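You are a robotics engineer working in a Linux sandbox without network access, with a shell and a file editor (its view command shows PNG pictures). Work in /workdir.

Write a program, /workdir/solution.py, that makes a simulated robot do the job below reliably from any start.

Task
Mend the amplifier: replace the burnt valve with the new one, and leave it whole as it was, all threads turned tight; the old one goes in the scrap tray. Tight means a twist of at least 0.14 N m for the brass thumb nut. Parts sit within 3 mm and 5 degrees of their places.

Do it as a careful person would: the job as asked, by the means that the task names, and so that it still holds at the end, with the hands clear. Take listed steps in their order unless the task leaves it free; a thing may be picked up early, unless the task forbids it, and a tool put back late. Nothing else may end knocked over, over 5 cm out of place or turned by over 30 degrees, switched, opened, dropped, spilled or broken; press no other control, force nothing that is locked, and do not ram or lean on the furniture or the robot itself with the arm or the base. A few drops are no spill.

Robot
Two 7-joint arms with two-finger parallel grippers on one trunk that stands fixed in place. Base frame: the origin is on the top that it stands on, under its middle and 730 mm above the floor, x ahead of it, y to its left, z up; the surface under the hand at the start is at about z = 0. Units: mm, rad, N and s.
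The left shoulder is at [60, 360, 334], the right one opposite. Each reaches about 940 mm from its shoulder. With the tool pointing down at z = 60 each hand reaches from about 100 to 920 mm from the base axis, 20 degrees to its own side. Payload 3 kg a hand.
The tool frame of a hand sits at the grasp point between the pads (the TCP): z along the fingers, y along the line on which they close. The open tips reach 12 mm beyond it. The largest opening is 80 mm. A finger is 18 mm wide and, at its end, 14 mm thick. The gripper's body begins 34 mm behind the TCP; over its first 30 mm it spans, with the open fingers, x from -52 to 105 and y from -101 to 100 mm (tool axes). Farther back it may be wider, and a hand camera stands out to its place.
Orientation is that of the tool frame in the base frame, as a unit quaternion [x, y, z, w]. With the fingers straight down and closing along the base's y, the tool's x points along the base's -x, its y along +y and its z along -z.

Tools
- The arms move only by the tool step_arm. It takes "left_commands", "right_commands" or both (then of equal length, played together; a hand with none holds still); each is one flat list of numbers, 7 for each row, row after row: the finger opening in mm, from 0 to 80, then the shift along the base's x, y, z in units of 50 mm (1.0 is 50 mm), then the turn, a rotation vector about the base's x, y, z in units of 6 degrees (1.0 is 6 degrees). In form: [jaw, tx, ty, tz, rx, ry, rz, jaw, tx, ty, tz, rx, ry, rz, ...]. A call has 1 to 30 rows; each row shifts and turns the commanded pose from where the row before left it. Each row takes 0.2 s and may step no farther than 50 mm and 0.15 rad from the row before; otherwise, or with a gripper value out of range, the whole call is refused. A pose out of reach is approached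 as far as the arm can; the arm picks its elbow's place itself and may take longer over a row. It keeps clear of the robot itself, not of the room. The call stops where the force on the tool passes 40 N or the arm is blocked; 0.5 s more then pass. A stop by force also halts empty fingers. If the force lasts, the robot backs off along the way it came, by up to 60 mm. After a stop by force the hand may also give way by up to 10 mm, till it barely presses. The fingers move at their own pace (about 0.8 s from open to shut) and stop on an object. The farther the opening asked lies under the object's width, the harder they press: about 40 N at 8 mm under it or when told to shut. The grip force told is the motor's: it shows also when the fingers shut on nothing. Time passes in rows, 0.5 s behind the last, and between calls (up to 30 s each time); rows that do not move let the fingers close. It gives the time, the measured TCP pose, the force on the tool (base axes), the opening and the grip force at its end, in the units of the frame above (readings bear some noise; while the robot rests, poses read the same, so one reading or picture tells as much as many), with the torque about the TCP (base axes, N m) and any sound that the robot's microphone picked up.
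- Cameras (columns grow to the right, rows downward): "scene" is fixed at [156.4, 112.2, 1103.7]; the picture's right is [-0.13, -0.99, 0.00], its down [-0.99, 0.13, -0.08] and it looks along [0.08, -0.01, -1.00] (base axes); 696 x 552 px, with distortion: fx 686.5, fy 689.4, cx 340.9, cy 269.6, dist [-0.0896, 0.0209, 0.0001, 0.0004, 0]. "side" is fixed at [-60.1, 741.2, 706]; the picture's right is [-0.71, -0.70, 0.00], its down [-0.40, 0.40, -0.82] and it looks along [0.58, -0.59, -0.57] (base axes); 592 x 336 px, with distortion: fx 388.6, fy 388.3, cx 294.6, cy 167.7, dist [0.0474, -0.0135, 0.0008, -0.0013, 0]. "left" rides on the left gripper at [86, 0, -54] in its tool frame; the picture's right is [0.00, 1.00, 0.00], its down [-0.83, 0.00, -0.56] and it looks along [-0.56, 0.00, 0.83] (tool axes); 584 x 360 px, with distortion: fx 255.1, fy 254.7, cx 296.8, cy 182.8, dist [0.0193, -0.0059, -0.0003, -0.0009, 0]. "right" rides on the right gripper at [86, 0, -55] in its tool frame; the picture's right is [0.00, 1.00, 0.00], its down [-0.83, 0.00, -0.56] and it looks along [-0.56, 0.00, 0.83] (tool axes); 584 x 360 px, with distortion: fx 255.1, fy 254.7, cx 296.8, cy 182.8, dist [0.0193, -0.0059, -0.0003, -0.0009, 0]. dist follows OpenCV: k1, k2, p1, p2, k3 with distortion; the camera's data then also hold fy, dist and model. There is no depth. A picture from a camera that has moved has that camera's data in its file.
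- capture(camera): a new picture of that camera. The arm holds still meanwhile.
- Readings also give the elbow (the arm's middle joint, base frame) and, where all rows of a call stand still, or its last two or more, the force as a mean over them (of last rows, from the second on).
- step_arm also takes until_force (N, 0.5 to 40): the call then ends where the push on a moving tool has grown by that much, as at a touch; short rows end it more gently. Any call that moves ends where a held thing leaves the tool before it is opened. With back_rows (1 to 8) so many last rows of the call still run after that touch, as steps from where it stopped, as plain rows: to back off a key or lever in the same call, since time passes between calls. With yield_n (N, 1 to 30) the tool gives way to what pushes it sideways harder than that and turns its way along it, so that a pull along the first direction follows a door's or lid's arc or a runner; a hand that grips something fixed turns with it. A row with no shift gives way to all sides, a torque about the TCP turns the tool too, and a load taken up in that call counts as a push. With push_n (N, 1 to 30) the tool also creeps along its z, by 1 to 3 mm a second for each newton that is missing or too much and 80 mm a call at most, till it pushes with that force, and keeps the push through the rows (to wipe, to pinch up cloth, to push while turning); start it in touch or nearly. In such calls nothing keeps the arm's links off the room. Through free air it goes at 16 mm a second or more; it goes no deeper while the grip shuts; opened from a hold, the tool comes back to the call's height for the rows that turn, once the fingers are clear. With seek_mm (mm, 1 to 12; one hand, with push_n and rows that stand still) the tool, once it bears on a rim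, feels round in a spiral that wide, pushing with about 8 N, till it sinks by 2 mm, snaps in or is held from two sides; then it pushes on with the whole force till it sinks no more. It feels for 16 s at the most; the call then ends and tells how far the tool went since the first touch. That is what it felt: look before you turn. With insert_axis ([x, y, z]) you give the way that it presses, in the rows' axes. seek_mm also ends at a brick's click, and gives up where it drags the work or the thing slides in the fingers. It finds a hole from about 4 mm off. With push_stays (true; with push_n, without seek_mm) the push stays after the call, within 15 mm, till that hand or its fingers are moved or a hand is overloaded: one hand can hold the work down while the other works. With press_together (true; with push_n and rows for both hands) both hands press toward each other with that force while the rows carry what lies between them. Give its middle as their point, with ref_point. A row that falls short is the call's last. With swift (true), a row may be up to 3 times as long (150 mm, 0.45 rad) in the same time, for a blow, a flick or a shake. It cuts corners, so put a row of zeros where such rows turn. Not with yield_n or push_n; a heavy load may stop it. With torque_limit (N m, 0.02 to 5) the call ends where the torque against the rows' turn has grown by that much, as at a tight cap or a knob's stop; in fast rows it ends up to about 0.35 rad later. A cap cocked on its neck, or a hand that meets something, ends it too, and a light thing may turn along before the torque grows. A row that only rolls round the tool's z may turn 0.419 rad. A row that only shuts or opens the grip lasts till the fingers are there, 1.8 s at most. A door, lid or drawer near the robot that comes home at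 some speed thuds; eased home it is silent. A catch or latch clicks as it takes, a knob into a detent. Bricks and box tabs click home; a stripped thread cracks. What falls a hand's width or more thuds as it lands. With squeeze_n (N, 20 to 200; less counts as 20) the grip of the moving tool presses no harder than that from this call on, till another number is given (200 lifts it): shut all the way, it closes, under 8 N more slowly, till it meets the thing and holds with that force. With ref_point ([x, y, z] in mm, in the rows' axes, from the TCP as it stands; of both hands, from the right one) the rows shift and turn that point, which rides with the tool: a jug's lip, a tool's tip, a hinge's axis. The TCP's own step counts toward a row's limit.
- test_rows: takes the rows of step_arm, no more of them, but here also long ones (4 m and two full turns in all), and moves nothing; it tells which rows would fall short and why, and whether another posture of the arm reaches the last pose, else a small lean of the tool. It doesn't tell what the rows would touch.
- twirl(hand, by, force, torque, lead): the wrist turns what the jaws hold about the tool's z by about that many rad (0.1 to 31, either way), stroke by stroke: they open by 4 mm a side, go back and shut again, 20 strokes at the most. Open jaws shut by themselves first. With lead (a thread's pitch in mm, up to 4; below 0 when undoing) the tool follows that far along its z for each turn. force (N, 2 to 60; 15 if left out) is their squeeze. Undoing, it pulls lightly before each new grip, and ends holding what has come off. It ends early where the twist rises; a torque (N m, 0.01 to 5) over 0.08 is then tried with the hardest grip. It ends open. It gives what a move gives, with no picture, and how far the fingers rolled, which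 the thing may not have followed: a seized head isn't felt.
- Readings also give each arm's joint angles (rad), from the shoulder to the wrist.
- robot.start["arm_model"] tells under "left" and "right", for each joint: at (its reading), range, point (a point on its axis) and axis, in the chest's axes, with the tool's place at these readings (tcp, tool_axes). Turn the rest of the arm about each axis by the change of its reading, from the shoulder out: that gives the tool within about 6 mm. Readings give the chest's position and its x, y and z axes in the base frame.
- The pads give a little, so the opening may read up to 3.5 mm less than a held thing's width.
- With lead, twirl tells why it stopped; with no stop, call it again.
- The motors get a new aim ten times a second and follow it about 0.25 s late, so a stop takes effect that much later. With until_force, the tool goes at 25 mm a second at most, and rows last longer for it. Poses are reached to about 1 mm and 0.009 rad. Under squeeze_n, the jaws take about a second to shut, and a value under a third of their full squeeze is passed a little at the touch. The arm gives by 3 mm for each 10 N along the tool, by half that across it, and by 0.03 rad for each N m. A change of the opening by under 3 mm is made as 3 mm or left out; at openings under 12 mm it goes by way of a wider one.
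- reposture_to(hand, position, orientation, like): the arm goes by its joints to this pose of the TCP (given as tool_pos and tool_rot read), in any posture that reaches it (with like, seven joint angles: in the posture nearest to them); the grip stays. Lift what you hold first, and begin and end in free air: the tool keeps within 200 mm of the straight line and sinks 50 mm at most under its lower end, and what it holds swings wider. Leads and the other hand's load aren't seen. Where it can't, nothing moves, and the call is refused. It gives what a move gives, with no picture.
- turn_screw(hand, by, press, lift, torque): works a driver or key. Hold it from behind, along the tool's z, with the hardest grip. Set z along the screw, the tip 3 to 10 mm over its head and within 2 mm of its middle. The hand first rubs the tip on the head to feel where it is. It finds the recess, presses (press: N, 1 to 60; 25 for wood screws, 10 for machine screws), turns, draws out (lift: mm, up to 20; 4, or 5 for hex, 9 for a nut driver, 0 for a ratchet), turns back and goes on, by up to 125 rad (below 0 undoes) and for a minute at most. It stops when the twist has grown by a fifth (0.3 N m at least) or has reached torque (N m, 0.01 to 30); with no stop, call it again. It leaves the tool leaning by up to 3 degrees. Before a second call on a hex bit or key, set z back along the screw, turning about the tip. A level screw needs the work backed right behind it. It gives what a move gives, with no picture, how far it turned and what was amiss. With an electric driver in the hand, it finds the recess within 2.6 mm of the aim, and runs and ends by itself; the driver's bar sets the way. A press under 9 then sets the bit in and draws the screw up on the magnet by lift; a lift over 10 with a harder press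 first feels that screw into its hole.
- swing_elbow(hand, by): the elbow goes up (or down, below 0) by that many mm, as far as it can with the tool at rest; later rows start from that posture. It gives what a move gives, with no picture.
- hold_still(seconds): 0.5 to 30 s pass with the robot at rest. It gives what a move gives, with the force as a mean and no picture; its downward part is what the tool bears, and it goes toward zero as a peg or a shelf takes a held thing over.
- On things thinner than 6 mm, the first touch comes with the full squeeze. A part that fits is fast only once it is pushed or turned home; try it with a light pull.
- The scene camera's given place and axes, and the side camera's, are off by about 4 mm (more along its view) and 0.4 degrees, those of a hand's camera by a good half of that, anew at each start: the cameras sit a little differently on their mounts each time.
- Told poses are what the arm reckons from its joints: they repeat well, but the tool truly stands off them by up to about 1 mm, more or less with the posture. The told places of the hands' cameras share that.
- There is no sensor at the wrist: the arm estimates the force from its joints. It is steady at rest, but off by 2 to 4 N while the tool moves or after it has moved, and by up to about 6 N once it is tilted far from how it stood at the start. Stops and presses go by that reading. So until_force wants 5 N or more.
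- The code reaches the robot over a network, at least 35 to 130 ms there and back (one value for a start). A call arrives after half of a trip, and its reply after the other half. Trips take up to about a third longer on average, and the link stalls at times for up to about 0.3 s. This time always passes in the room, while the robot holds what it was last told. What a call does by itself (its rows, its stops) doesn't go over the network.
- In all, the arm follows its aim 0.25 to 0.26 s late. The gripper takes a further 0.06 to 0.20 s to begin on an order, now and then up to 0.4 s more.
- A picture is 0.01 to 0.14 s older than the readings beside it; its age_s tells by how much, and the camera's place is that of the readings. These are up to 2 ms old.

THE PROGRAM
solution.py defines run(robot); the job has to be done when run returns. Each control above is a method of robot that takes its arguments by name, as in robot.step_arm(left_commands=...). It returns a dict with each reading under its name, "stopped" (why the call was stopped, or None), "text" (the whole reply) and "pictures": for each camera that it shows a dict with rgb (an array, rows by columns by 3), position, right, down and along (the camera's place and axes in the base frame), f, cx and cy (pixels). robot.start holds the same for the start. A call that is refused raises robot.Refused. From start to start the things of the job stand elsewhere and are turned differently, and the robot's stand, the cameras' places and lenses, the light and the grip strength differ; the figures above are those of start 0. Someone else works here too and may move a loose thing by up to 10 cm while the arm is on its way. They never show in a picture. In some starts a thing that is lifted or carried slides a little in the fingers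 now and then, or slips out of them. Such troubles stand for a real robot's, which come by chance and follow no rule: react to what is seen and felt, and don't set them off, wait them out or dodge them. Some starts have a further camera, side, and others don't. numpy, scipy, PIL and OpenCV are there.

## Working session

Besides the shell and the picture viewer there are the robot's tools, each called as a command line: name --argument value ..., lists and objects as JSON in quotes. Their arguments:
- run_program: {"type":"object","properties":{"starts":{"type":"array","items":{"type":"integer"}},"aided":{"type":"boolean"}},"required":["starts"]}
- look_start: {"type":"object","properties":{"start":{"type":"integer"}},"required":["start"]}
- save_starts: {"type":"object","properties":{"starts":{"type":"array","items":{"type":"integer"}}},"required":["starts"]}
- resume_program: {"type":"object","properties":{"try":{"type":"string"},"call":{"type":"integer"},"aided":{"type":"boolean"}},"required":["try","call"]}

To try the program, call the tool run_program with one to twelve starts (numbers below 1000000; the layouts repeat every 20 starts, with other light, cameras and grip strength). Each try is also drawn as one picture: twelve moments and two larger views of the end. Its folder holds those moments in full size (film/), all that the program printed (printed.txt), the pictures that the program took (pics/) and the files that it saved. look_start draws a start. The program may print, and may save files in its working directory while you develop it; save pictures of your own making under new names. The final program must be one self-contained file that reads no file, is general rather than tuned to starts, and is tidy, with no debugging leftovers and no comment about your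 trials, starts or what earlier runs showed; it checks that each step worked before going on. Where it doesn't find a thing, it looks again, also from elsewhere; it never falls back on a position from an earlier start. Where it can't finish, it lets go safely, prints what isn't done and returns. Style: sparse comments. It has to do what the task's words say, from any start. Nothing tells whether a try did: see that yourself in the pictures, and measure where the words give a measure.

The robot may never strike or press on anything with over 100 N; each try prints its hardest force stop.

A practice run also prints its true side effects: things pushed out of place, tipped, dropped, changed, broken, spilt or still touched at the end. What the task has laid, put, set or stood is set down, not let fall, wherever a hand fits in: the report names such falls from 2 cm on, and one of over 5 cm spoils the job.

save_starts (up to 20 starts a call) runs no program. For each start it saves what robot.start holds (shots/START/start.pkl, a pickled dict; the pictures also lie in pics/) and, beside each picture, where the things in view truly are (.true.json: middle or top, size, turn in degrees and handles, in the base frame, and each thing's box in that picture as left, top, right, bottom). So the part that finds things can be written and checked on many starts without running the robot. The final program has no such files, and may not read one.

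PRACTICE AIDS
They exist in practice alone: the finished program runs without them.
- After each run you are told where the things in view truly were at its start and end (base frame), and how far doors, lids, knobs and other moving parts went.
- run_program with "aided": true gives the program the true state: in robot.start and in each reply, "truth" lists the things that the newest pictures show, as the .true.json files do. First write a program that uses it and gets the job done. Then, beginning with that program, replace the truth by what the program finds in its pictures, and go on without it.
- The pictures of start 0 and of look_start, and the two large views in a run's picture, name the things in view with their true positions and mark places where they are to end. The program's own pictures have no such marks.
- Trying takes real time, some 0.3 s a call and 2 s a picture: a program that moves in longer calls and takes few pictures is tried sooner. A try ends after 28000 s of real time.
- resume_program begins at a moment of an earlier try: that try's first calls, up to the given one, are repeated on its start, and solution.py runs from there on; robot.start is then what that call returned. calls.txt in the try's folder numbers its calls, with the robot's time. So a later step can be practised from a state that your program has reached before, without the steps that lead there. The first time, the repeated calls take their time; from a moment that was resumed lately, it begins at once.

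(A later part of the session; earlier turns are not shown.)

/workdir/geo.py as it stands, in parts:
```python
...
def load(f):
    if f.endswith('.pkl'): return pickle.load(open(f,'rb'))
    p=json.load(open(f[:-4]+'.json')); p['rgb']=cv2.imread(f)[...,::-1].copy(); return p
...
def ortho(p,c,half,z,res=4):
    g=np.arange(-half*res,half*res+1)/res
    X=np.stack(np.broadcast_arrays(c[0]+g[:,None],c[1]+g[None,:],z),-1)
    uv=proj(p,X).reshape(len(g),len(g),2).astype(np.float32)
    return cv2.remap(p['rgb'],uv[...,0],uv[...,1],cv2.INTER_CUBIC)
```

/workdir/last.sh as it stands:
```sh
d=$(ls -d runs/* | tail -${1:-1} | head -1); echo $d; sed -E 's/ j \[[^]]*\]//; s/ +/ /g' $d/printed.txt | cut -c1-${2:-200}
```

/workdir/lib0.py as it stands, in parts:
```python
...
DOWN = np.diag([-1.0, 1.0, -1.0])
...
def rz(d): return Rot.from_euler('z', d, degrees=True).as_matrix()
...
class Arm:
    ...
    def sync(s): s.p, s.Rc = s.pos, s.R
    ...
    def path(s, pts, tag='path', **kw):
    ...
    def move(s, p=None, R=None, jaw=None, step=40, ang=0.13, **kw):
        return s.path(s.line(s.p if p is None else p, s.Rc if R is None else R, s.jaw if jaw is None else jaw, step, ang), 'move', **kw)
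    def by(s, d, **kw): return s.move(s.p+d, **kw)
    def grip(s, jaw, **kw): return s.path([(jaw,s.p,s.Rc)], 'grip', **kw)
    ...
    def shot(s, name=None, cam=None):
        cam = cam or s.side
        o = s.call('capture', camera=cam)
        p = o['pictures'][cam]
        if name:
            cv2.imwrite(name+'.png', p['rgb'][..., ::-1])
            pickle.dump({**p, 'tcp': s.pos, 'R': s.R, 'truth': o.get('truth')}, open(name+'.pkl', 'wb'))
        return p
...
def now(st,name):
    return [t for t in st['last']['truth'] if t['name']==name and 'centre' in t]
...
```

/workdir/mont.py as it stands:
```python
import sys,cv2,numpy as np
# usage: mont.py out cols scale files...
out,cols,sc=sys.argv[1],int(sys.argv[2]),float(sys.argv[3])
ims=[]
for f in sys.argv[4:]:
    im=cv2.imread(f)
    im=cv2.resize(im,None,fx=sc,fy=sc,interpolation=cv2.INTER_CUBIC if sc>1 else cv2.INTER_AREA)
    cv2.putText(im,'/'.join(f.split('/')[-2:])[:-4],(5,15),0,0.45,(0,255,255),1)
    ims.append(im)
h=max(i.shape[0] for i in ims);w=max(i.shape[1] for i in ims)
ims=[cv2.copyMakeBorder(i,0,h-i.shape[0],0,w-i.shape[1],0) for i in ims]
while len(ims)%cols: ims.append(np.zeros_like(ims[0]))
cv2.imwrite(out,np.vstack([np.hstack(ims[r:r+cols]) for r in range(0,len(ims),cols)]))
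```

resume_program --try "017_start0" --call 283 --aided true

```text
start 0: the program ran to its end; ended at 386 s after 47 calls; force stops 0; side effects: new valve is still touched; picture: runs/018_start0/film.png
truly, at the start (base frame, mm): valve cage middle [352.0, 125.0, 117.0], turned -90.0 degrees; new valve middle [389.0, 397.0, 25.0], turned -123.0 degrees; output valve middle [352.0, 125.0, 93.0], turned -90.0 degrees; rectifier valve middle [352.0, 69.0, 90.0], turned -90.0 degrees; valve shield middle [352.0, 181.0, 98.0], turned -90.0 degrees; brass thumb nut middle [352.0, 249.0, 70.0], turned -90.0 degrees; brass thumb nut middle [352.0, 1.0, 70.0], turned -90.0 degrees; scrap tray top [439.0, -165.0, 14.0], turned -90.0 degrees; leaflet middle [604.0, 125.0, 143.0], turned -90.0 degrees; scrap tray middle [439.0, -165.0, 24.0], turned -90.0 degrees; amplifier chassis middle [385.0, 125.0, 66.0], turned -90.0 degrees
truly, at the end (base frame, mm): valve cage middle [245.0, -165.0, 67.0], turned -90.0 degrees; new valve middle [355.0, 180.0, 100.0], turned -92.0 degrees; output valve middle [353.0, 125.0, 93.0], turned -90.0 degrees; rectifier valve middle [353.0, 69.0, 90.0], turned -90.0 degrees; valve shield middle [399.0, -59.0, 48.0], turned -90.0 degrees; brass thumb nut middle [386.0, 256.0, 67.0], turned -8.0 degrees; brass thumb nut middle [383.0, -6.0, 67.0], turned -67.0 degrees; burnt valve middle [433.0, -167.0, 28.0], turned -156.0 degrees; scrap tray top [439.0, -165.0, 14.0], turned -90.0 degrees; amplifier chassis middle [386.0, 125.0, 66.0], turned -90.0 degrees; blue job board middle [440.0, 125.0, 13.0], turned -90.0 degrees; leaflet middle [604.0, 125.0, 143.0], turned -90.0 degrees; scrap tray middle [439.0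, -165.0, 24.0], turned -90.0 degrees
0.58 -0.41  1.33  2.85  0.84  0.55 -0.3 ] ['stopped in row 4 (left hand): the force on the tool changed ']
T [('new valve', [352.0, 182.0, 101.0], -66.0, 1)]
offset (0, 0) 12
372.3 l move cmd [353.  181.  126.9] at [353.  180.5 126.9] rerr 0.12 F [-0.2, -2.7, 1.4] T [0.32, -0.04, 0.08] op 26.2 40.1 j [-0.55 -0.37  1.29  2.86  0.77  0.52 -0.47] ['stopped in row 4 (left hand): the force on the tool changed ']
T [('new valve', [352.0, 182.0, 101.0], -79.0, 2)]
offset (1.2, 0) 0
375.4 l move cmd [354.2 181.  127.4] at [354.3 181.2 127.4] rerr 0.20 F [0.6, -2.6, -0.4] T [0.47, 0.13, 0.05] op 26.2 40.5 j [-0.52 -0.33  1.24  2.86  0.7   0.49 -0.64] ['stopped in row 4 (left hand): the force on the tool changed ']
T [('new valve', [353.0, 182.0, 101.0], -91.0, 3)]
offset (0, 0) 6
378.2 l move cmd [353.  181.  126.8] at [352.6 180.9 126.8] rerr 0.32 F [-1.0, -2.9, -2.5] T [0.29, 0.0, 0.06] op 26.2 40.2 j [-0.52 -0.34  1.24  2.86  0.72  0.5  -0.55] ['stopped in row 4 (left hand): the force on the tool changed ']
T [('new valve', [351.0, 182.0, 101.0], -85.0, 3)]
offset (0, 0) 0
381.2 l move cmd [353.  181.  126.9] at [352.9 180.9 126.9] rerr 0.29 F [-1.6, -1.7, 0.2] T [0.32, -0.11, 0.17] op 26.2 40.0 j [-0.5  -0.32  1.22  2.87  0.69  0.49 -0.63] ['stopped in row 4 (left hand): the force on the tool changed ']
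T [('new valve', [352.0, 182.0, 101.0], -91.0, 4)]
382.0 l move cmd [353.  181.  124.9] at [353.4 180.7 126.9] rerr 0.27 F [-1.9, -1.6, 5.1] T [0.34, -0.02, 0.18] op 26.2 40.0 j [-0.5  -0.32  1.22  2.87  0.68  0.49 -0.62] 
382.8 l move cmd [353.  181.  122.9] at [353.5 180.7 126.9] rerr 0.27 F [-1.8, 0.1, 11.4] T [0.32, 0.05, 0.12] op 26.2 39.6 j [-0.5  -0.32  1.22  2.87  0.68  0.49 -0.62] 
383.5 l move cmd [353.  181.  120.9] at [354.3 180.5 126.8] rerr 0.24 F [-3.5, -0.8, 18.0] T [0.14, 0.14, 0.09] op 26.2 40.2 j [-0.51 -0.32  1.22  2.86  0.68  0.48 -0.62] 
384.3 l move cmd [353.  181.  118.9] at [355.4 179.5 126.5] rerr 0.33 F [-2.9, -2.8, 23.6] T [0.26, 0.08, 0.07] op 26.2 40.5 j [-0.51 -0.31  1.23  2.86  0.67  0.48 -0.62] 
385.1 l move cmd [353.  181.  116.9] at [356.1 178.7 126.2] rerr 0.52 F [-1.6, -3.3, 28.2] T [0.27, 0.01, 0.02] op 26.2 40.2 j [-0.52 -0.31  1.23  2.86  0.67  0.47 -0.62] 
385.8 l move cmd [353.  181.  114.9] at [357.5 177.8 125.8] rerr 0.62 F [-1.7, -4.5, 33.4] T [0.19, -0.03, 0.1] op 26.2 39.9 j [-0.52 -0.3   1.24  2.86  0.67  0.46 -0.61] 
T [('new valve', [355.0, 180.0, 100.0], -92.0, 8), ('amplifier', [386.0, 125.0, 66.0], -90.0, 0)]
```

```bash
cd /workdir; ./last.sh 1 190; python3 mont.py v/a.png 3 1 runs/018_start0/{g1,g2,g3,g4,g5,j0,j2,j6,k}.png; tail -3 runs/018_start0/calls.txt
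```

```text
runs/018_start0
T [('new valve', [426.0, 375.0, 163.0], 119.0, 0)]
T [('new valve', [352.0, 182.0, 123.0], -91.0, 0)]
offset (3, 0) 0
362.5 l move cmd [356. 181. 127.3] at [355.8 181. 127.3] rerr 0.37 F [-0.7, 0.0, -0.7] T [0.07, 0.11, 0.09] op 26.2 39.6 ['stopped in row 3 (left hand): the force on the tool changed ']
T [('new valve', [356.0, 182.0, 101.0], -91.0, 1)]
offset (0, 2) 0
365.4 l move cmd [353. 183. 127.4] at [353.2 183.1 127.4] rerr 0.37 F [1.6, -1.5, 0.2] T [0.24, 0.25, 0.1] op 26.2 40.3 ['stopped in row 4 (left hand): the force on the tool changed ']
T [('new valve', [353.0, 184.0, 101.0], -91.0, 1)]
offset (0, 0) 25
368.9 l move cmd [353. 181. 126.8] at [352.3 181.2 126.8] rerr 0.53 F [3.0, -0.9, -2.1] T [0.15, 0.33, 0.02] op 26.2 40.3 ['stopped in row 4 (left hand): the force on the tool changed ']
T [('new valve', [352.0, 182.0, 101.0], -66.0, 1)]
offset (0, 0) 12
372.3 l move cmd [353. 181. 126.9] at [353. 180.5 126.9] rerr 0.12 F [-0.2, -2.7, 1.4] T [0.32, -0.04, 0.08] op 26.2 40.1 ['stopped in row 4 (left hand): the force on the tool changed ']
T [('new valve', [352.0, 182.0, 101.0], -79.0, 2)]
offset (1.2, 0) 0
375.4 l move cmd [354.2 181. 127.4] at [354.3 181.2 127.4] rerr 0.20 F [0.6, -2.6, -0.4] T [0.47, 0.13, 0.05] op 26.2 40.5 ['stopped in row 4 (left hand): the force on the tool changed ']
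T [('new valve', [353.0, 182.0, 101.0], -91.0, 3)]
offset (0, 0) 6
378.2 l move cmd [353. 181. 126.8] at [352.6 180.9 126.8] rerr 0.32 F [-1.0, -2.9, -2.5] T [0.29, 0.0, 0.06] op 26.2 40.2 ['stopped in row 4 (left hand): the force on the tool changed ']
T [('new valve', [351.0, 182.0, 101.0], -85.0, 3)]
offset (0, 0) 0
381.2 l move cmd [353. 181. 126.9] at [352.9 180.9 126.9] rerr 0.29 F [-1.6, -1.7, 0.2] T [0.32, -0.11, 0.17] op 26.2 40.0 ['stopped in row 4 (left hand): the force on the tool changed ']
T [('new valve', [352.0, 182.0, 101.0], -91.0, 4)]
382.0 l move cmd [353. 181. 124.9] at [353.4 180.7 126.9] rerr 0.27 F [-1.9, -1.6, 5.1] T [0.34, -0.02, 0.18] op 26.2 40.0 
382.8 l move cmd [353. 181. 122.9] at [353.5 180.7 126.9] rerr 0.27 F [-1.8, 0.1, 11.4] T [0.32, 0.05, 0.12] op 26.2 39.6 
383.5 l move cmd [353. 181. 120.9] at [354.3 180.5 126.8] rerr 0.24 F [-3.5, -0.8, 18.0] T [0.14, 0.14, 0.09] op 26.2 40.2 
384.3 l move cmd [353. 181. 118.9] at [355.4 179.5 126.5] rerr 0.33 F [-2.9, -2.8, 23.6] T [0.26, 0.08, 0.07] op 26.2 40.5 
385.1 l move cmd [353. 181. 116.9] at [356.1 178.7 126.2] rerr 0.52 F [-1.6, -3.3, 28.2] T [0.27, 0.01, 0.02] op 26.2 40.2 
385.8 l move cmd [353. 181. 114.9] at [357.5 177.8 125.8] rerr 0.62 F [-1.7, -4.5, 33.4] T [0.19, -0.03, 0.1] op 26.2 39.9 
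T [('new valve', [355.0, 180.0, 100.0], -92.0, 8), ('amplifier', [386.0, 125.0, 66.0], -90.0, 0)]
328 385.1 s step_arm
329 385.8 s step_arm
330 385.9 s capture
```

View /workdir/v/a.png

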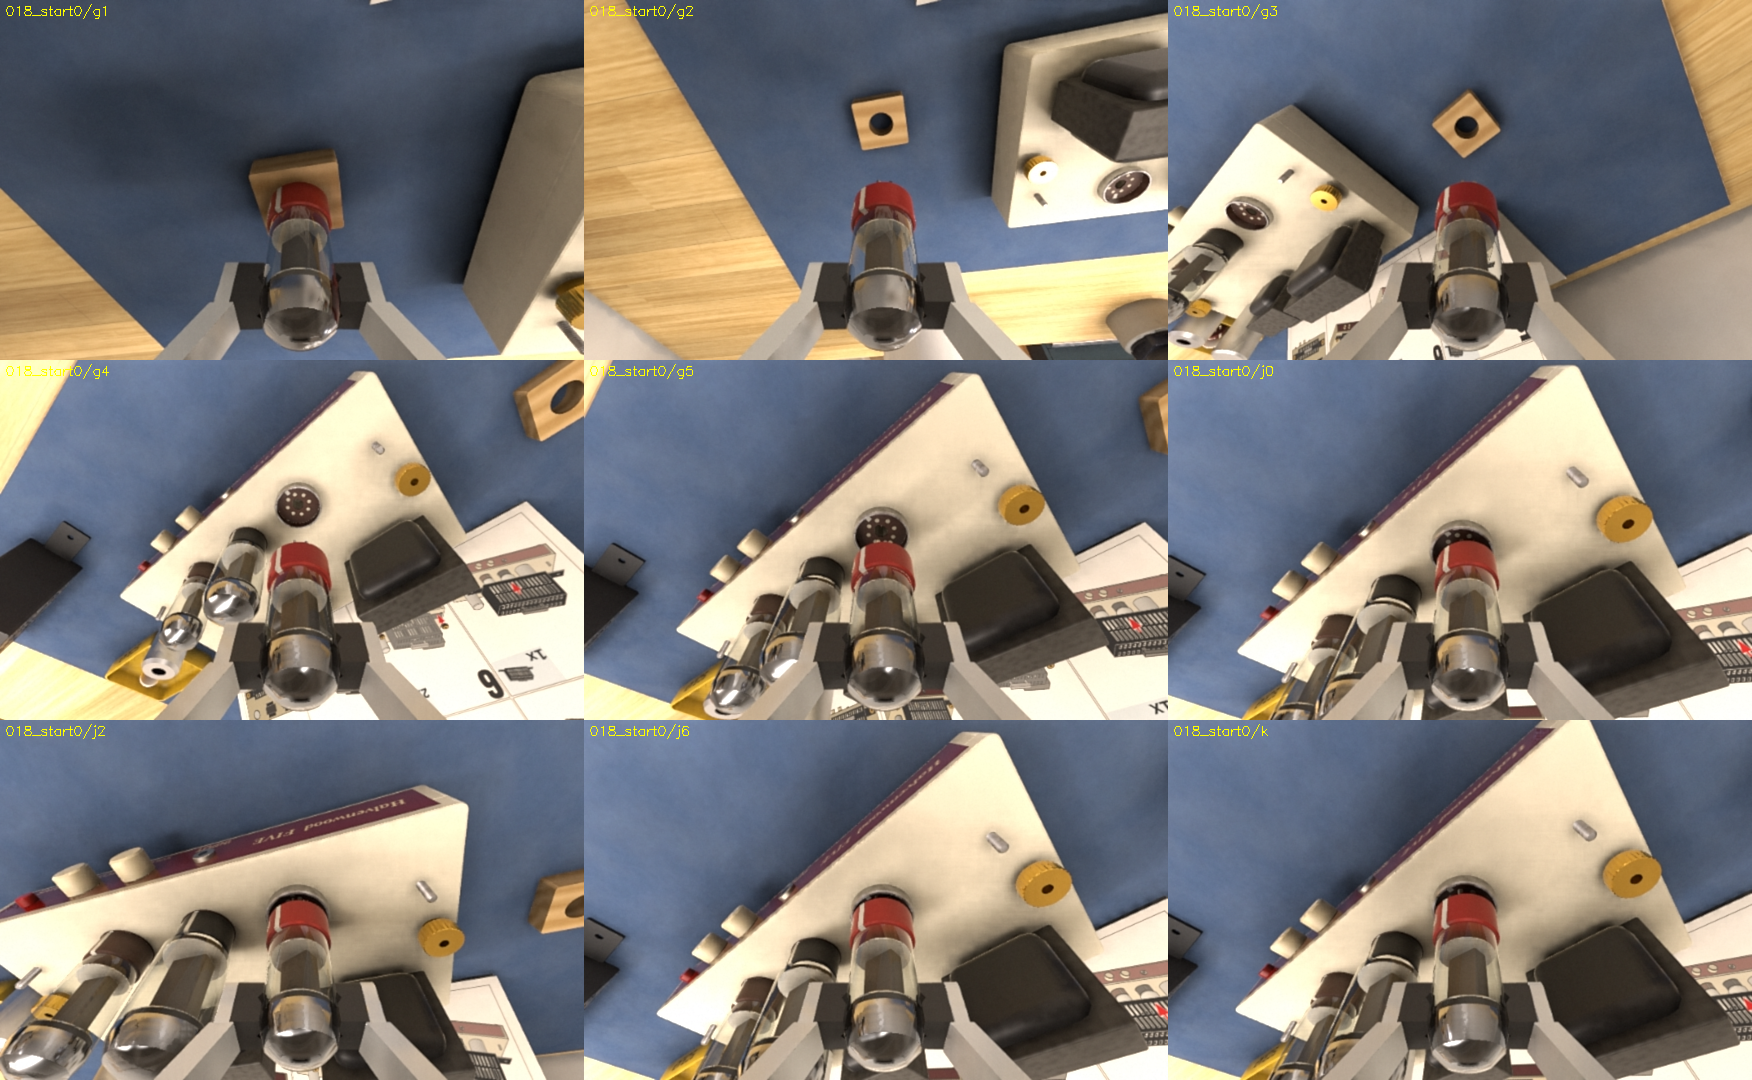

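```bash
cd /workdir; cat > t.py <<'E'
from geo import *
ims=[]
for f in ['015_start0/k0','015_start0/b7','018_start0/g4','016_start0/v0']:
    p=load(f'runs/{f}.pkl'); im=ortho(p,(353,181),22,60.5,res=10)
    cv2.drawMarker(im,(220,220),(0,255,0),cv2.MARKER_CROSS,10); ims.append(im[...,::-1])
a=np.hstack(ims)
b=[cv2.resize(cv2.imread(f'runs/016_start0/{n}.png')[y:y+110,245:355],(441,441),interpolation=cv2.INTER_CUBIC) for n,y in (('v2',145),('w3',145),('w4',145),('w5',145))]
cv2.imwrite('v/a.png',np.vstack([a,np.hstack(b)]))
E
python3 t.py; grep -n "35[89]\.\|360\." runs/018_start0/calls.txt
```

```text
293:293 359.6 s step_arm
294:294 359.7 s capture
295:295 360.5 s step_arm
296:296 360.5 s capture
```

View /workdir/v/a.png

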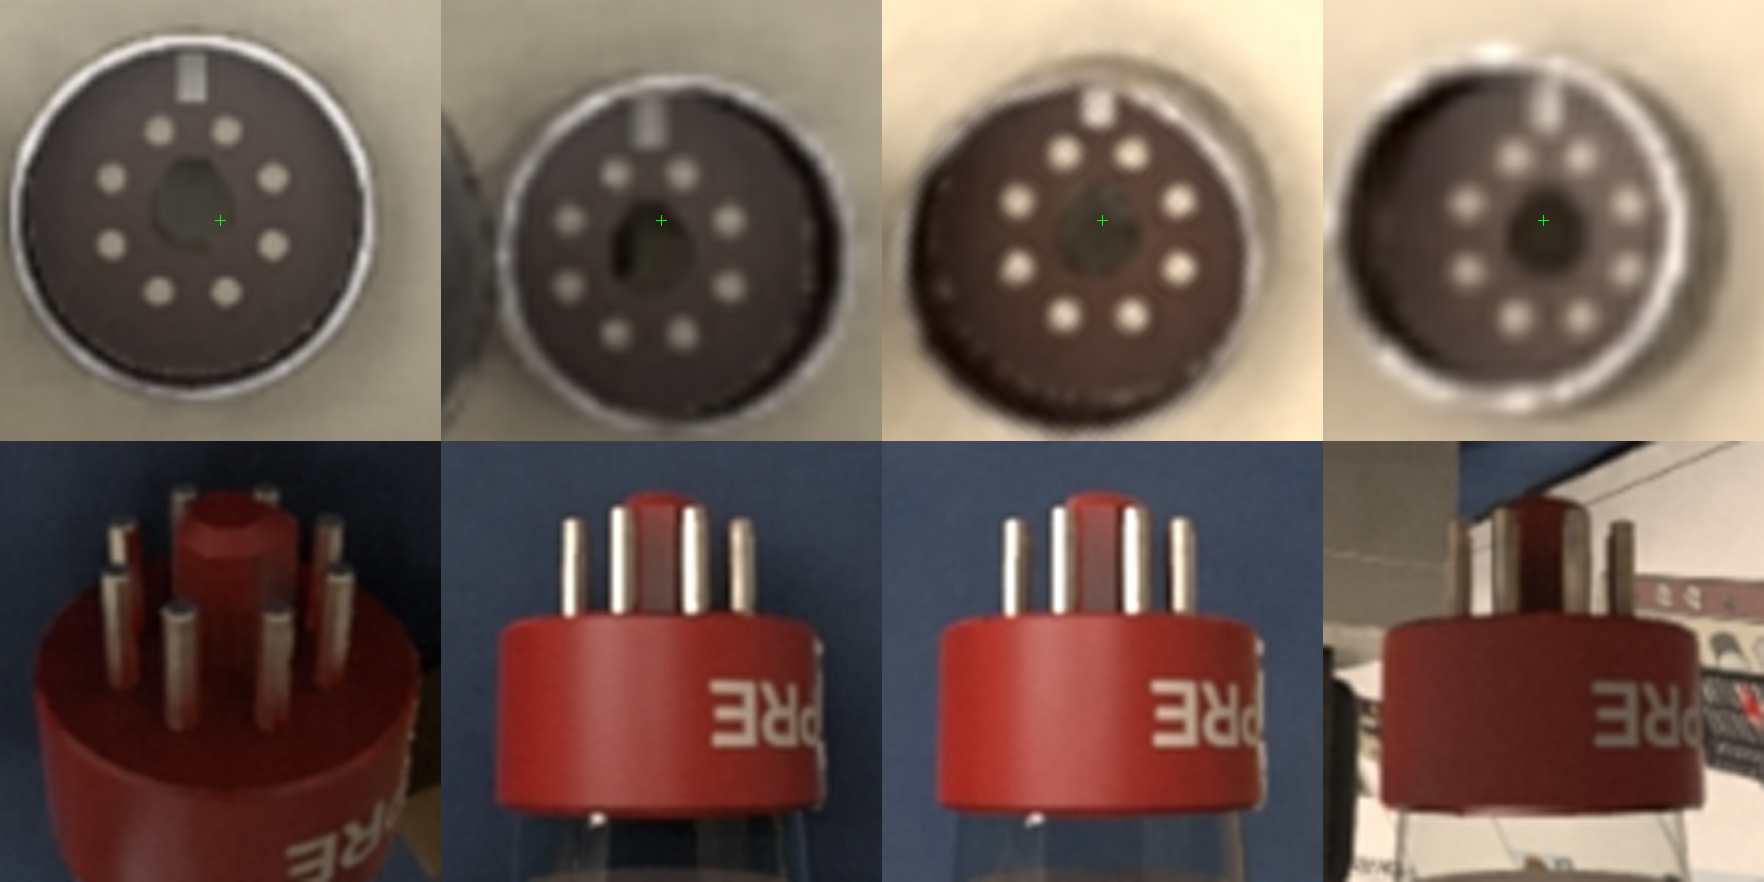

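```bash
cd /workdir; cat > body.py <<'E'
def run(robot):
    st = {'last': dict(robot.start)}
    L, Rr = Arm(robot,'left',st), Arm(robot,'right',st)
    y0=125
    def tell(*names): print('T',[(t['name'][:9],t['centre'],t['yaw'],t['tilt']) for n in names for t in now(st,n)])
    A=L; R=rz(-39)@DOWN
    for i,(d,w) in enumerate([((0,0),0),((0,0),10),((0,0),20),((0,0),0)]):
        b=np.array([353.6+d[0],y0+55.2+d[1],0])
        A.move(b+Z*134,rz(w)@R); 
        print('offset',d,w)
        A.move(b+Z*108,until_force=3,step=2.5); A.shot(f'j{i}'); tell('new valve')
        if i<3: A.move([*A.p[:2],134],step=10)
    for i in range(6): A.by(-Z*1.5)
    A.shot('k'); tell('new valve','amplifier chassis')
E
cat lib0.py body.py > solution.py
```

```text
(no output)
```

resume_program --try "018_start0" --call 296 --aided true

```text
start 0: the program ran to its end; ended at 378 s after 22 calls; force stops 0; side effects: new valve is still touched; picture: runs/019_start0/film.png
truly, at the start (base frame, mm): valve cage middle [352.0, 125.0, 117.0], turned -90.0 degrees; new valve middle [389.0, 397.0, 25.0], turned -123.0 degrees; output valve middle [352.0, 125.0, 93.0], turned -90.0 degrees; rectifier valve middle [352.0, 69.0, 90.0], turned -90.0 degrees; valve shield middle [352.0, 181.0, 98.0], turned -90.0 degrees; brass thumb nut middle [352.0, 249.0, 70.0], turned -90.0 degrees; brass thumb nut middle [352.0, 1.0, 70.0], turned -90.0 degrees; scrap tray top [439.0, -165.0, 14.0], turned -90.0 degrees; leaflet middle [604.0, 125.0, 143.0], turned -90.0 degrees; scrap tray middle [439.0, -165.0, 24.0], turned -90.0 degrees; amplifier chassis middle [385.0, 125.0, 66.0], turned -90.0 degrees
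truly, at the end (base frame, mm): valve cage middle [245.0, -165.0, 67.0], turned -90.0 degrees; new valve middle [353.0, 181.0, 97.0], turned -90.0 degrees; output valve middle [353.0, 125.0, 93.0], turned -90.0 degrees; rectifier valve middle [353.0, 69.0, 90.0], turned -90.0 degrees; valve shield middle [399.0, -59.0, 48.0], turned -90.0 degrees; brass thumb nut middle [386.0, 256.0, 67.0], turned -8.0 degrees; brass thumb nut middle [383.0, -6.0, 67.0], turned -67.0 degrees; burnt valve middle [433.0, -167.0, 28.0], turned -156.0 degrees; scrap tray top [439.0, -165.0, 14.0], turned -90.0 degrees; amplifier chassis middle [386.0, 125.0, 66.0], turned -90.0 degrees; blue job board middle [440.0, 125.0, 13.0], turned -90.0 degrees; leaflet middle [604.0, 125.0, 143.0], turned -90.0 degrees; scrap tray middle [439.0, -165.0, 24.0], turned -90.0 degrees
e force on the tool changed ']
T [('new valve', [353.0, 181.0, 100.0], -80.0, 1)]
367.0 l move cmd [353.6 180.2 134. ] at [353.2 180.  133.7] rerr 0.35 F [0.4, -1.5, -2.5] T [0.18, 0.08, -0.11] op 26.2 40.1 j [-0.53 -0.41  1.27  2.85  0.78  0.57 -0.5 ] 
367.9 l move cmd [353.6 180.2 134. ] at [353.7 180.  133.9] rerr 0.28 F [-1.0, -1.1, -1.9] T [0.12, -0.03, 0.09] op 26.2 39.4 j [-0.55 -0.43  1.29  2.85  0.81  0.58 -0.34] 
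offset (0, 0) 20
369.5 l move cmd [353.6 180.2 126.3] at [353.7 180.1 126.3] rerr 0.43 F [0.3, -1.3, -2.3] T [0.29, 0.15, 0.11] op 26.2 40.0 j [-0.59 -0.39  1.33  2.85  0.8   0.54 -0.34] ['stopped in row 5 (left hand): the force on the tool changed ']
T [('new valve', [353.0, 181.0, 99.0], -70.0, 1)]
370.4 l move cmd [353.6 180.2 134. ] at [353.5 180.3 133.7] rerr 0.40 F [0.6, -1.4, -3.5] T [0.15, 0.25, -0.12] op 26.2 39.8 j [-0.55 -0.43  1.29  2.85  0.81  0.58 -0.34] 
371.6 l move cmd [353.6 180.2 134. ] at [353.8 180.  133.8] rerr 0.25 F [-0.7, -1.0, -2.5] T [0.2, 0.01, 0.01] op 26.2 39.9 j [-0.49 -0.37  1.22  2.86  0.72  0.54 -0.62] 
offset (0, 0) 0
372.8 l move cmd [353.6 180.2 131.5] at [353.9 179.8 131.5] rerr 0.40 F [-0.9, -0.5, -2.3] T [0.12, -0.08, -0.02] op 26.2 39.7 j [-0.5  -0.36  1.23  2.86  0.71  0.53 -0.62] ['stopped in row 3 (left hand): the force on the tool changed ']
T [('new valve', [354.0, 181.0, 105.0], -89.0, 1)]
373.6 l move cmd [353.6 180.2 130. ] at [354.1 180.  130.5] rerr 0.33 F [-0.3, -0.8, -2.1] T [0.16, -0.03, 0.02] op 26.2 39.7 j [-0.51 -0.35  1.23  2.86  0.71  0.52 -0.62] 
374.4 l move cmd [353.6 180.2 128.5] at [353.8 180.  128.3] rerr 0.31 F [-0.4, -2.3, -0.2] T [0.3, 0.01, 0.05] op 26.2 40.0 j [-0.52 -0.34  1.24  2.86  0.71  0.51 -0.61] 
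375.1 l move cmd [353.6 180.2 127. ] at [353.8 180.  127.2] rerr 0.31 F [-0.6, -2.3, 0.3] T [0.26, 0.02, 0.06] op 26.2 39.8 j [-0.53 -0.34  1.25  2.86  0.7   0.5  -0.61] 
375.9 l move cmd [353.6 180.2 125.5] at [353.9 179.8 125.6] rerr 0.33 F [-2.6, -4.9, 5.2] T [0.23, 0.26, 0.0] op 26.2 39.7 j [-0.54 -0.33  1.26  2.86  0.7   0.49 -0.61] 
376.7 l move cmd [353.6 180.2 124. ] at [353.8 179.7 124.5] rerr 0.33 F [-1.2, -2.2, 2.0] T [0.2, 0.09, -0.03] op 26.2 39.9 j [-0.54 -0.33  1.26  2.86  0.7   0.49 -0.61] 
377.4 l move cmd [353.6 180.2 122.5] at [353.7 179.5 123.5] rerr 0.33 F [-2.8, -1.6, 3.3] T [0.17, 0.04, 0.0] op 26.2 40.5 j [-0.55 -0.32  1.27  2.86  0.69  0.48 -0.6 ] 
T [('new valve', [353.0, 181.0, 97.0], -90.0, 1), ('amplifier', [386.0, 125.0, 66.0], -90.0, 0)]
```

```bash
cd /workdir; ./last.sh 1 190 | head -14
```

```text
runs/019_start0
361.3 l move cmd [353.6 180.2 134. ] at [353.5 179.6 133.4] rerr 0.16 F [2.6, -1.8, -1.1] T [0.14, 0.32, 0.12] op 26.2 39.8 
offset (0, 0) 0
362.7 l move cmd [353.6 180.2 127.5] at [353.6 179.7 127.5] rerr 0.23 F [0.3, 0.0, -1.4] T [0.01, 0.16, 0.07] op 26.2 40.0 ['stopped in row 4 (left hand): the force on the tool changed ']
T [('new valve', [354.0, 180.0, 101.0], -90.0, 0)]
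363.6 l move cmd [353.6 180.2 134. ] at [353.9 179.9 134.2] rerr 0.23 F [0.0, -2.3, -2.9] T [0.33, 0.0, 0.0] op 26.2 40.4 
364.6 l move cmd [353.6 180.2 134. ] at [353.7 179.8 134.2] rerr 0.35 F [-0.8, -1.7, -1.3] T [0.33, 0.02, 0.01] op 26.2 40.2 
offset (0, 0) 10
366.1 l move cmd [353.6 180.2 126.7] at [353.1 180. 126.7] rerr 0.23 F [1.1, -2.3, -0.8] T [0.35, 0.06, 0.01] op 26.2 40.1 ['stopped in row 5 (left hand): the force on the tool changed ']
T [('new valve', [353.0, 181.0, 100.0], -80.0, 1)]
367.0 l move cmd [353.6 180.2 134. ] at [353.2 180. 133.7] rerr 0.35 F [0.4, -1.5, -2.5] T [0.18, 0.08, -0.11] op 26.2 40.1 
367.9 l move cmd [353.6 180.2 134. ] at [353.7 180. 133.9] rerr 0.28 F [-1.0, -1.1, -1.9] T [0.12, -0.03, 0.09] op 26.2 39.4 
offset (0, 0) 20
369.5 l move cmd [353.6 180.2 126.3] at [353.7 180.1 126.3] rerr 0.43 F [0.3, -1.3, -2.3] T [0.29, 0.15, 0.11] op 26.2 40.0 ['stopped in row 5 (left hand): the force on the tool changed ']
```

```bash
cd /workdir; tail -1 runs/019_start0/calls.txt; cat > body.py <<'E'
def run(robot):
    st = {'last': dict(robot.start)}
    L, Rr = Arm(robot,'left',st), Arm(robot,'right',st)
    y0=125
    def tell(*names): print('T',[(t['name'][:9],t['centre'],t['yaw'],t['tilt']) for n in names for t in now(st,n)])
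    A=L; R=rz(-39)@DOWN
    for i in range(9): A.by(-Z*2)
    A.shot('k'); tell('new valve','amplifier chassis')
    A.by(Z*4); A.by(Z*3); A.by(Z*3); A.by(Z*3);  A.by(Z*3)
    QUIET[0]=True
    for d in ((2,0),(-1.5,1.5),(0,-3)):
        A.move([*A.p[:2],134],step=4); A.move([353.6+d[0],180.2+d[1],131]); 
        o=A.path([(0,A.p,A.Rc)]*3,'seek',push_n=20,seek_mm=5); print(o['text'].split('chest axes')[1][55:]); A.sync(); A.shot(); tell('new valve')
E
cat lib0.py body.py > solution.py
```

```text
318 377.5 s capture
```

resume_program --try "019_start0" --call 318 --aided true

```text
start 0: the program crashed; ended at 384 s after 8 calls; force stops 1, the hardest at 40 N; side effects: new valve is still touched; picture: runs/020_start0/film.png
truly, at the start (base frame, mm): valve cage middle [352.0, 125.0, 117.0], turned -90.0 degrees; new valve middle [389.0, 397.0, 25.0], turned -123.0 degrees; output valve middle [352.0, 125.0, 93.0], turned -90.0 degrees; rectifier valve middle [352.0, 69.0, 90.0], turned -90.0 degrees; valve shield middle [352.0, 181.0, 98.0], turned -90.0 degrees; brass thumb nut middle [352.0, 249.0, 70.0], turned -90.0 degrees; brass thumb nut middle [352.0, 1.0, 70.0], turned -90.0 degrees; scrap tray top [439.0, -165.0, 14.0], turned -90.0 degrees; leaflet middle [604.0, 125.0, 143.0], turned -90.0 degrees; scrap tray middle [439.0, -165.0, 24.0], turned -90.0 degrees; amplifier chassis middle [385.0, 125.0, 66.0], turned -90.0 degrees
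truly, at the end (base frame, mm): valve cage middle [245.0, -165.0, 67.0], turned -90.0 degrees; new valve middle [354.0, 180.0, 88.0], turned -90.0 degrees; output valve middle [353.0, 125.0, 93.0], turned -90.0 degrees; rectifier valve middle [353.0, 69.0, 90.0], turned -90.0 degrees; valve shield middle [399.0, -59.0, 48.0], turned -90.0 degrees; brass thumb nut middle [386.0, 256.0, 67.0], turned -8.0 degrees; brass thumb nut middle [383.0, -6.0, 67.0], turned -67.0 degrees; burnt valve middle [433.0, -167.0, 28.0], turned -156.0 degrees; scrap tray top [439.0, -165.0, 14.0], turned -90.0 degrees; amplifier chassis middle [386.0, 125.0, 66.0], turned -90.0 degrees; blue job board middle [440.0, 125.0, 13.0], turned -90.0 degrees; leaflet middle [604.0, 125.0, 143.0], turned -90.0 degrees; scrap tray middle [439.0, -165.0, 24.0], turned -90.0 degrees
378.3 l move cmd [353.9 179.7 121.5] at [353.7 179.6 121.2] rerr 0.11 F [-2.8, -1.2, 1.4] T [0.2, 0.0, 0.06] op 26.2 39.8 j [-0.56 -0.31  1.28  2.86  0.68  0.47 -0.59] 
379.1 l move cmd [353.9 179.7 119.5] at [353.9 179.5 119.9] rerr 0.19 F [-3.9, -1.2, 5.1] T [0.16, 0.03, 0.09] op 26.2 40.2 j [-0.57 -0.3   1.29  2.86  0.68  0.46 -0.59] 
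379.8 l move cmd [353.9 179.7 117.5] at [354.2 179.4 119.1] rerr 0.19 F [-3.8, -0.9, 6.9] T [0.19, 0.13, 0.15] op 26.2 40.5 j [-0.58 -0.29  1.3   2.86  0.67  0.46 -0.59] 
380.6 l move cmd [353.9 179.7 115.5] at [354.2 179.1 118.4] rerr 0.25 F [-3.0, 0.9, 13.0] T [0.25, 0.06, 0.17] op 26.2 40.0 j [-0.59 -0.29  1.31  2.86  0.67  0.45 -0.58] 
381.4 l move cmd [353.9 179.7 113.5] at [355.5 178.8 117.1] rerr 0.11 F [-3.0, -1.8, 17.2] T [0.2, 0.24, 0.18] op 26.2 40.2 j [-0.6  -0.28  1.32  2.86  0.66  0.44 -0.58] 
382.2 l move cmd [353.9 179.7 111.5] at [355.  178.8 114.3] rerr 0.34 F [-0.4, -2.1, 15.6] T [0.18, 0.32, 0.19] op 26.2 39.6 j [-0.62 -0.26  1.34  2.86  0.65  0.42 -0.58] ['heard: snap']
382.9 l move cmd [353.9 179.7 109.5] at [355.2 178.7 114.3] rerr 0.26 F [-3.3, 0.1, 25.7] T [0.25, 0.42, 0.18] op 26.2 40.5 j [-0.62 -0.26  1.34  2.86  0.65  0.42 -0.57] 
384.1 l move cmd [355.5 178.5 114.4] at [355.5 178.5 114.4] rerr 0.00 F [-1.4, -2.2, 4.7] T [0.22, 0.21, 0.18] op 26.2 39.3 j [-0.62 -0.26  1.34  2.86  0.64  0.42 -0.57] ['stopped in row 1 (left hand): the force on the tool passed i']
halt
```

```bash
cd /workdir; ./last.sh 1 300
```

```text
runs/020_start0
378.3 l move cmd [353.9 179.7 121.5] at [353.7 179.6 121.2] rerr 0.11 F [-2.8, -1.2, 1.4] T [0.2, 0.0, 0.06] op 26.2 39.8 
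379.1 l move cmd [353.9 179.7 119.5] at [353.9 179.5 119.9] rerr 0.19 F [-3.9, -1.2, 5.1] T [0.16, 0.03, 0.09] op 26.2 40.2 
379.8 l move cmd [353.9 179.7 117.5] at [354.2 179.4 119.1] rerr 0.19 F [-3.8, -0.9, 6.9] T [0.19, 0.13, 0.15] op 26.2 40.5 
380.6 l move cmd [353.9 179.7 115.5] at [354.2 179.1 118.4] rerr 0.25 F [-3.0, 0.9, 13.0] T [0.25, 0.06, 0.17] op 26.2 40.0 
381.4 l move cmd [353.9 179.7 113.5] at [355.5 178.8 117.1] rerr 0.11 F [-3.0, -1.8, 17.2] T [0.2, 0.24, 0.18] op 26.2 40.2 
382.2 l move cmd [353.9 179.7 111.5] at [355. 178.8 114.3] rerr 0.34 F [-0.4, -2.1, 15.6] T [0.18, 0.32, 0.19] op 26.2 39.6 ['heard: snap']
382.9 l move cmd [353.9 179.7 109.5] at [355.2 178.7 114.3] rerr 0.26 F [-3.3, 0.1, 25.7] T [0.25, 0.42, 0.18] op 26.2 40.5 
384.1 l move cmd [355.5 178.5 114.4] at [355.5 178.5 114.4] rerr 0.00 F [-1.4, -2.2, 4.7] T [0.22, 0.21, 0.18] op 26.2 39.3 ['stopped in row 1 (left hand): the force on the tool passed i']
halt
```

```bash
cd /workdir; cat > body.py <<'E'
def run(robot):
    st = {'last': dict(robot.start)}
    L, Rr = Arm(robot,'left',st), Arm(robot,'right',st)
    y0=125
    def tell(*names): print('T',[(t['name'][:9],t['centre'],t['yaw'],t['tilt']) for n in names for t in now(st,n)])
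    A=L; R=rz(-39)@DOWN
    QUIET[0]=True
    for d,w in (((2,0),0),((-1.5,1.5),0),((0,-3),0),((0,0),8),((0,0),16)):
        A.move([*A.p[:2],134],step=4); A.move([353.4+d[0],180.2+d[1],130],rz(w)@R); print(d,w)
        o=A.path([(0,A.p,A.Rc)]*3,'seek',push_n=10,seek_mm=5); print(o['text'].split('chest axes')[1][55:]); A.sync(); A.shot(); tell('new valve')
E
cat lib0.py body.py > solution.py
```

```text
(no output)
```

resume_program --try "018_start0" --call 296 --aided true

```text
start 0: the program ran to its end; ended at 412 s after 20 calls; force stops 0; side effects: new valve is still touched; picture: runs/021_start0/film.png
truly, at the start (base frame, mm): valve cage middle [352.0, 125.0, 117.0], turned -90.0 degrees; new valve middle [389.0, 397.0, 25.0], turned -123.0 degrees; output valve middle [352.0, 125.0, 93.0], turned -90.0 degrees; rectifier valve middle [352.0, 69.0, 90.0], turned -90.0 degrees; valve shield middle [352.0, 181.0, 98.0], turned -90.0 degrees; brass thumb nut middle [352.0, 249.0, 70.0], turned -90.0 degrees; brass thumb nut middle [352.0, 1.0, 70.0], turned -90.0 degrees; scrap tray top [439.0, -165.0, 14.0], turned -90.0 degrees; leaflet middle [604.0, 125.0, 143.0], turned -90.0 degrees; scrap tray middle [439.0, -165.0, 24.0], turned -90.0 degrees; amplifier chassis middle [385.0, 125.0, 66.0], turned -90.0 degrees
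truly, at the end (base frame, mm): valve cage middle [245.0, -165.0, 67.0], turned -90.0 degrees; new valve middle [351.0, 178.0, 101.0], turned -76.0 degrees; output valve middle [353.0, 125.0, 93.0], turned -90.0 degrees; rectifier valve middle [353.0, 69.0, 90.0], turned -90.0 degrees; valve shield middle [399.0, -59.0, 48.0], turned -90.0 degrees; brass thumb nut middle [386.0, 256.0, 67.0], turned -8.0 degrees; brass thumb nut middle [383.0, -6.0, 67.0], turned -67.0 degrees; burnt valve middle [433.0, -167.0, 28.0], turned -156.0 degrees; scrap tray top [439.0, -165.0, 14.0], turned -90.0 degrees; amplifier chassis middle [386.0, 125.0, 66.0], turned -90.0 degrees; blue job board middle [440.0, 125.0, 13.0], turned -90.0 degrees; leaflet middle [604.0, 125.0, 143.0], turned -90.0 degrees; scrap tray middle [439.0, -165.0, 24.0], turned -90.0 degrees
(2, 0) 0
368.4 l seek cmd [353.5 180.4 119.1] at [353.5 180.4 119.1] rerr 0.00 F [-1.6, -3.4, 1.6] T [0.27, -0.14, 0.12] op 26.2 40.4 j [-0.61 -0.32  1.33  2.85  0.71  0.49 -0.63] ['the left tool went since the first touch: [-2.4, 1.0, -8.2]', 'stopped in row 3 (left hand): it sank and bears again, or is']
topped in row 3 (left hand): it sank and bears again, or is held from two sides; the commanded pose is now the measured one
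T [('new valve', [353.0, 181.0, 93.0], -90.0, 1)]
(-1.5, 1.5) 0
373.9 l seek cmd [352.5 180.7 118.9] at [352.5 180.7 118.9] rerr 0.00 F [-0.4, -1.5, 0.5] T [0.31, -0.02, 0.17] op 26.2 40.3 j [-0.58 -0.31  1.31  2.86  0.71  0.46 -0.62] ['the left tool went since the first touch: [0.1, -0.6, -5.1]', 'stopped in row 3 (left hand): it sank and bears again, or is']
topped in row 3 (left hand): it sank and bears again, or is held from two sides; the commanded pose is now the measured one
T [('new valve', [353.0, 181.0, 92.0], -90.0, 0)]
(0, -3) 0
382.2 l seek cmd [353.1 179.6 119.1] at [353.1 179.6 119.1] rerr 0.00 F [0.5, -2.0, 0.6] T [0.21, 0.12, 0.11] op 26.2 39.6 j [-0.59 -0.31  1.32  2.86  0.67  0.47 -0.59] ['the left tool went since the first touch: [-0.4, 3.1, -8.3]', 'stopped in row 3 (left hand): it sank and bears again, or is']
topped in row 3 (left hand): it sank and bears again, or is held from two sides; the commanded pose is now the measured one
T [('new valve', [353.0, 181.0, 92.0], -90.0, 1)]
(0, 0) 8
392.5 l seek cmd [353.6 178.2 118.7] at [353.6 178.2 118.7] rerr 0.00 F [0.0, -1.4, -0.4] T [0.22, 0.14, 0.1] op 26.2 40.3 j [-0.6  -0.31  1.34  2.85  0.68  0.46 -0.44] ['the left tool went since the first touch: [0.2, -2.5, -4.5]', 'stopped in row 3 (left hand): it sank and bears again, or is']
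topped in row 3 (left hand): it sank and bears again, or is held from two sides; the commanded pose is now the measured one
T [('new valve', [353.0, 180.0, 92.0], -82.0, 2)]
(0, 0) 16
412.3 l seek cmd [353.4 180.2 130. ] at [352.8 176.6 126.8] rerr 1.26 F [2.7, -1.6, 5.6] T [0.28, 0.03, 0.02] op 26.2 39.7 j [-0.52 -0.33  1.25  2.86  0.71  0.5  -0.35] ['the left tool went since the first touch: [-1.5, -3.5, 1.1]']
1.0]]
T [('new valve', [351.0, 178.0, 101.0], -76.0, 4)]
```

```bash
cd /workdir; ./last.sh 1 400
```

```text
runs/021_start0
(2, 0) 0
368.4 l seek cmd [353.5 180.4 119.1] at [353.5 180.4 119.1] rerr 0.00 F [-1.6, -3.4, 1.6] T [0.27, -0.14, 0.12] op 26.2 40.4 ['the left tool went since the first touch: [-2.4, 1.0, -8.2]', 'stopped in row 3 (left hand): it sank and bears again, or is']
topped in row 3 (left hand): it sank and bears again, or is held from two sides; the commanded pose is now the measured one
T [('new valve', [353.0, 181.0, 93.0], -90.0, 1)]
(-1.5, 1.5) 0
373.9 l seek cmd [352.5 180.7 118.9] at [352.5 180.7 118.9] rerr 0.00 F [-0.4, -1.5, 0.5] T [0.31, -0.02, 0.17] op 26.2 40.3 ['the left tool went since the first touch: [0.1, -0.6, -5.1]', 'stopped in row 3 (left hand): it sank and bears again, or is']
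topped in row 3 (left hand): it sank and bears again, or is held from two sides; the commanded pose is now the measured one
T [('new valve', [353.0, 181.0, 92.0], -90.0, 0)]
(0, -3) 0
382.2 l seek cmd [353.1 179.6 119.1] at [353.1 179.6 119.1] rerr 0.00 F [0.5, -2.0, 0.6] T [0.21, 0.12, 0.11] op 26.2 39.6 ['the left tool went since the first touch: [-0.4, 3.1, -8.3]', 'stopped in row 3 (left hand): it sank and bears again, or is']
topped in row 3 (left hand): it sank and bears again, or is held from two sides; the commanded pose is now the measured one
T [('new valve', [353.0, 181.0, 92.0], -90.0, 1)]
(0, 0) 8
392.5 l seek cmd [353.6 178.2 118.7] at [353.6 178.2 118.7] rerr 0.00 F [0.0, -1.4, -0.4] T [0.22, 0.14, 0.1] op 26.2 40.3 ['the left tool went since the first touch: [0.2, -2.5, -4.5]', 'stopped in row 3 (left hand): it sank and bears again, or is']
topped in row 3 (left hand): it sank and bears again, or is held from two sides; the commanded pose is now the measured one
T [('new valve', [353.0, 180.0, 92.0], -82.0, 2)]
(0, 0) 16
412.3 l seek cmd [353.4 180.2 130. ] at [352.8 176.6 126.8] rerr 1.26 F [2.7, -1.6, 5.6] T [0.28, 0.03, 0.02] op 26.2 39.7 ['the left tool went since the first touch: [-1.5, -3.5, 1.1]']
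1.0]]
T [('new valve', [351.0, 178.0, 101.0], -76.0, 4)]
```

```bash
cd /workdir; tail -4 runs/020_start0/calls.txt; cat > body.py <<'E'
def run(robot):
    st = {'last': dict(robot.start)}
    L, Rr = Arm(robot,'left',st), Arm(robot,'right',st)
    y0=125
    def tell(*names): print('T',[(t['name'][:9],t['centre'],t['yaw'],t['tilt']) for n in names for t in now(st,n)])
    A=L
    A.p=np.array([353.9,179.7,111.5]); A.by(Z*2.5); A.grip(40); A.by(Z*70); A.shot('a'); tell('new valve')
    QUIET[0]=True
    A.by(Z*100); A.move([340,y0+520,450],DOWN,jaw=80)
    A=Rr; R=rz(90)@DOWN
    A.move([400,-59,300],R,jaw=56); A.move([399,-59,130]); A.shot('s0'); A.move([399.3,-59.3,72],step=20); A.grip(0,squeeze_n=30); A.move([399.3,-59.3,215]); A.move([353,181,215]); A.move([353,181,185]); A.shot('s1'); tell('valve shield')
    for d in ((0,0),(2,0),(0,2.5)):
        print(d); A.move([353+d[0],181+d[1],140],step=15); A.move([*A.p[:2],116],until_force=5,step=5); A.shot(); tell('valve shield','new valve')
        A.move([*A.p[:2],140],step=5)
    A.move([355,179,133])
    o=A.path([(0,A.p,A.Rc)]*3,'seek',push_n=12,seek_mm=4); A.sync(); A.shot('s2'); tell('valve shield','new valve')
    QUIET[0]=False
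    for i in range(3): A.by(-Z*2)
    A.by(Z*6); A.grip(56); A.by(Z*60); A.shot('s3'); tell('valve shield','new valve','amplifier chassis')
E
cat lib0.py body.py > solution.py
```

```text
323 381.4 s step_arm
324 382.2 s step_arm
325 382.9 s step_arm
326 384.1 s step_arm
```

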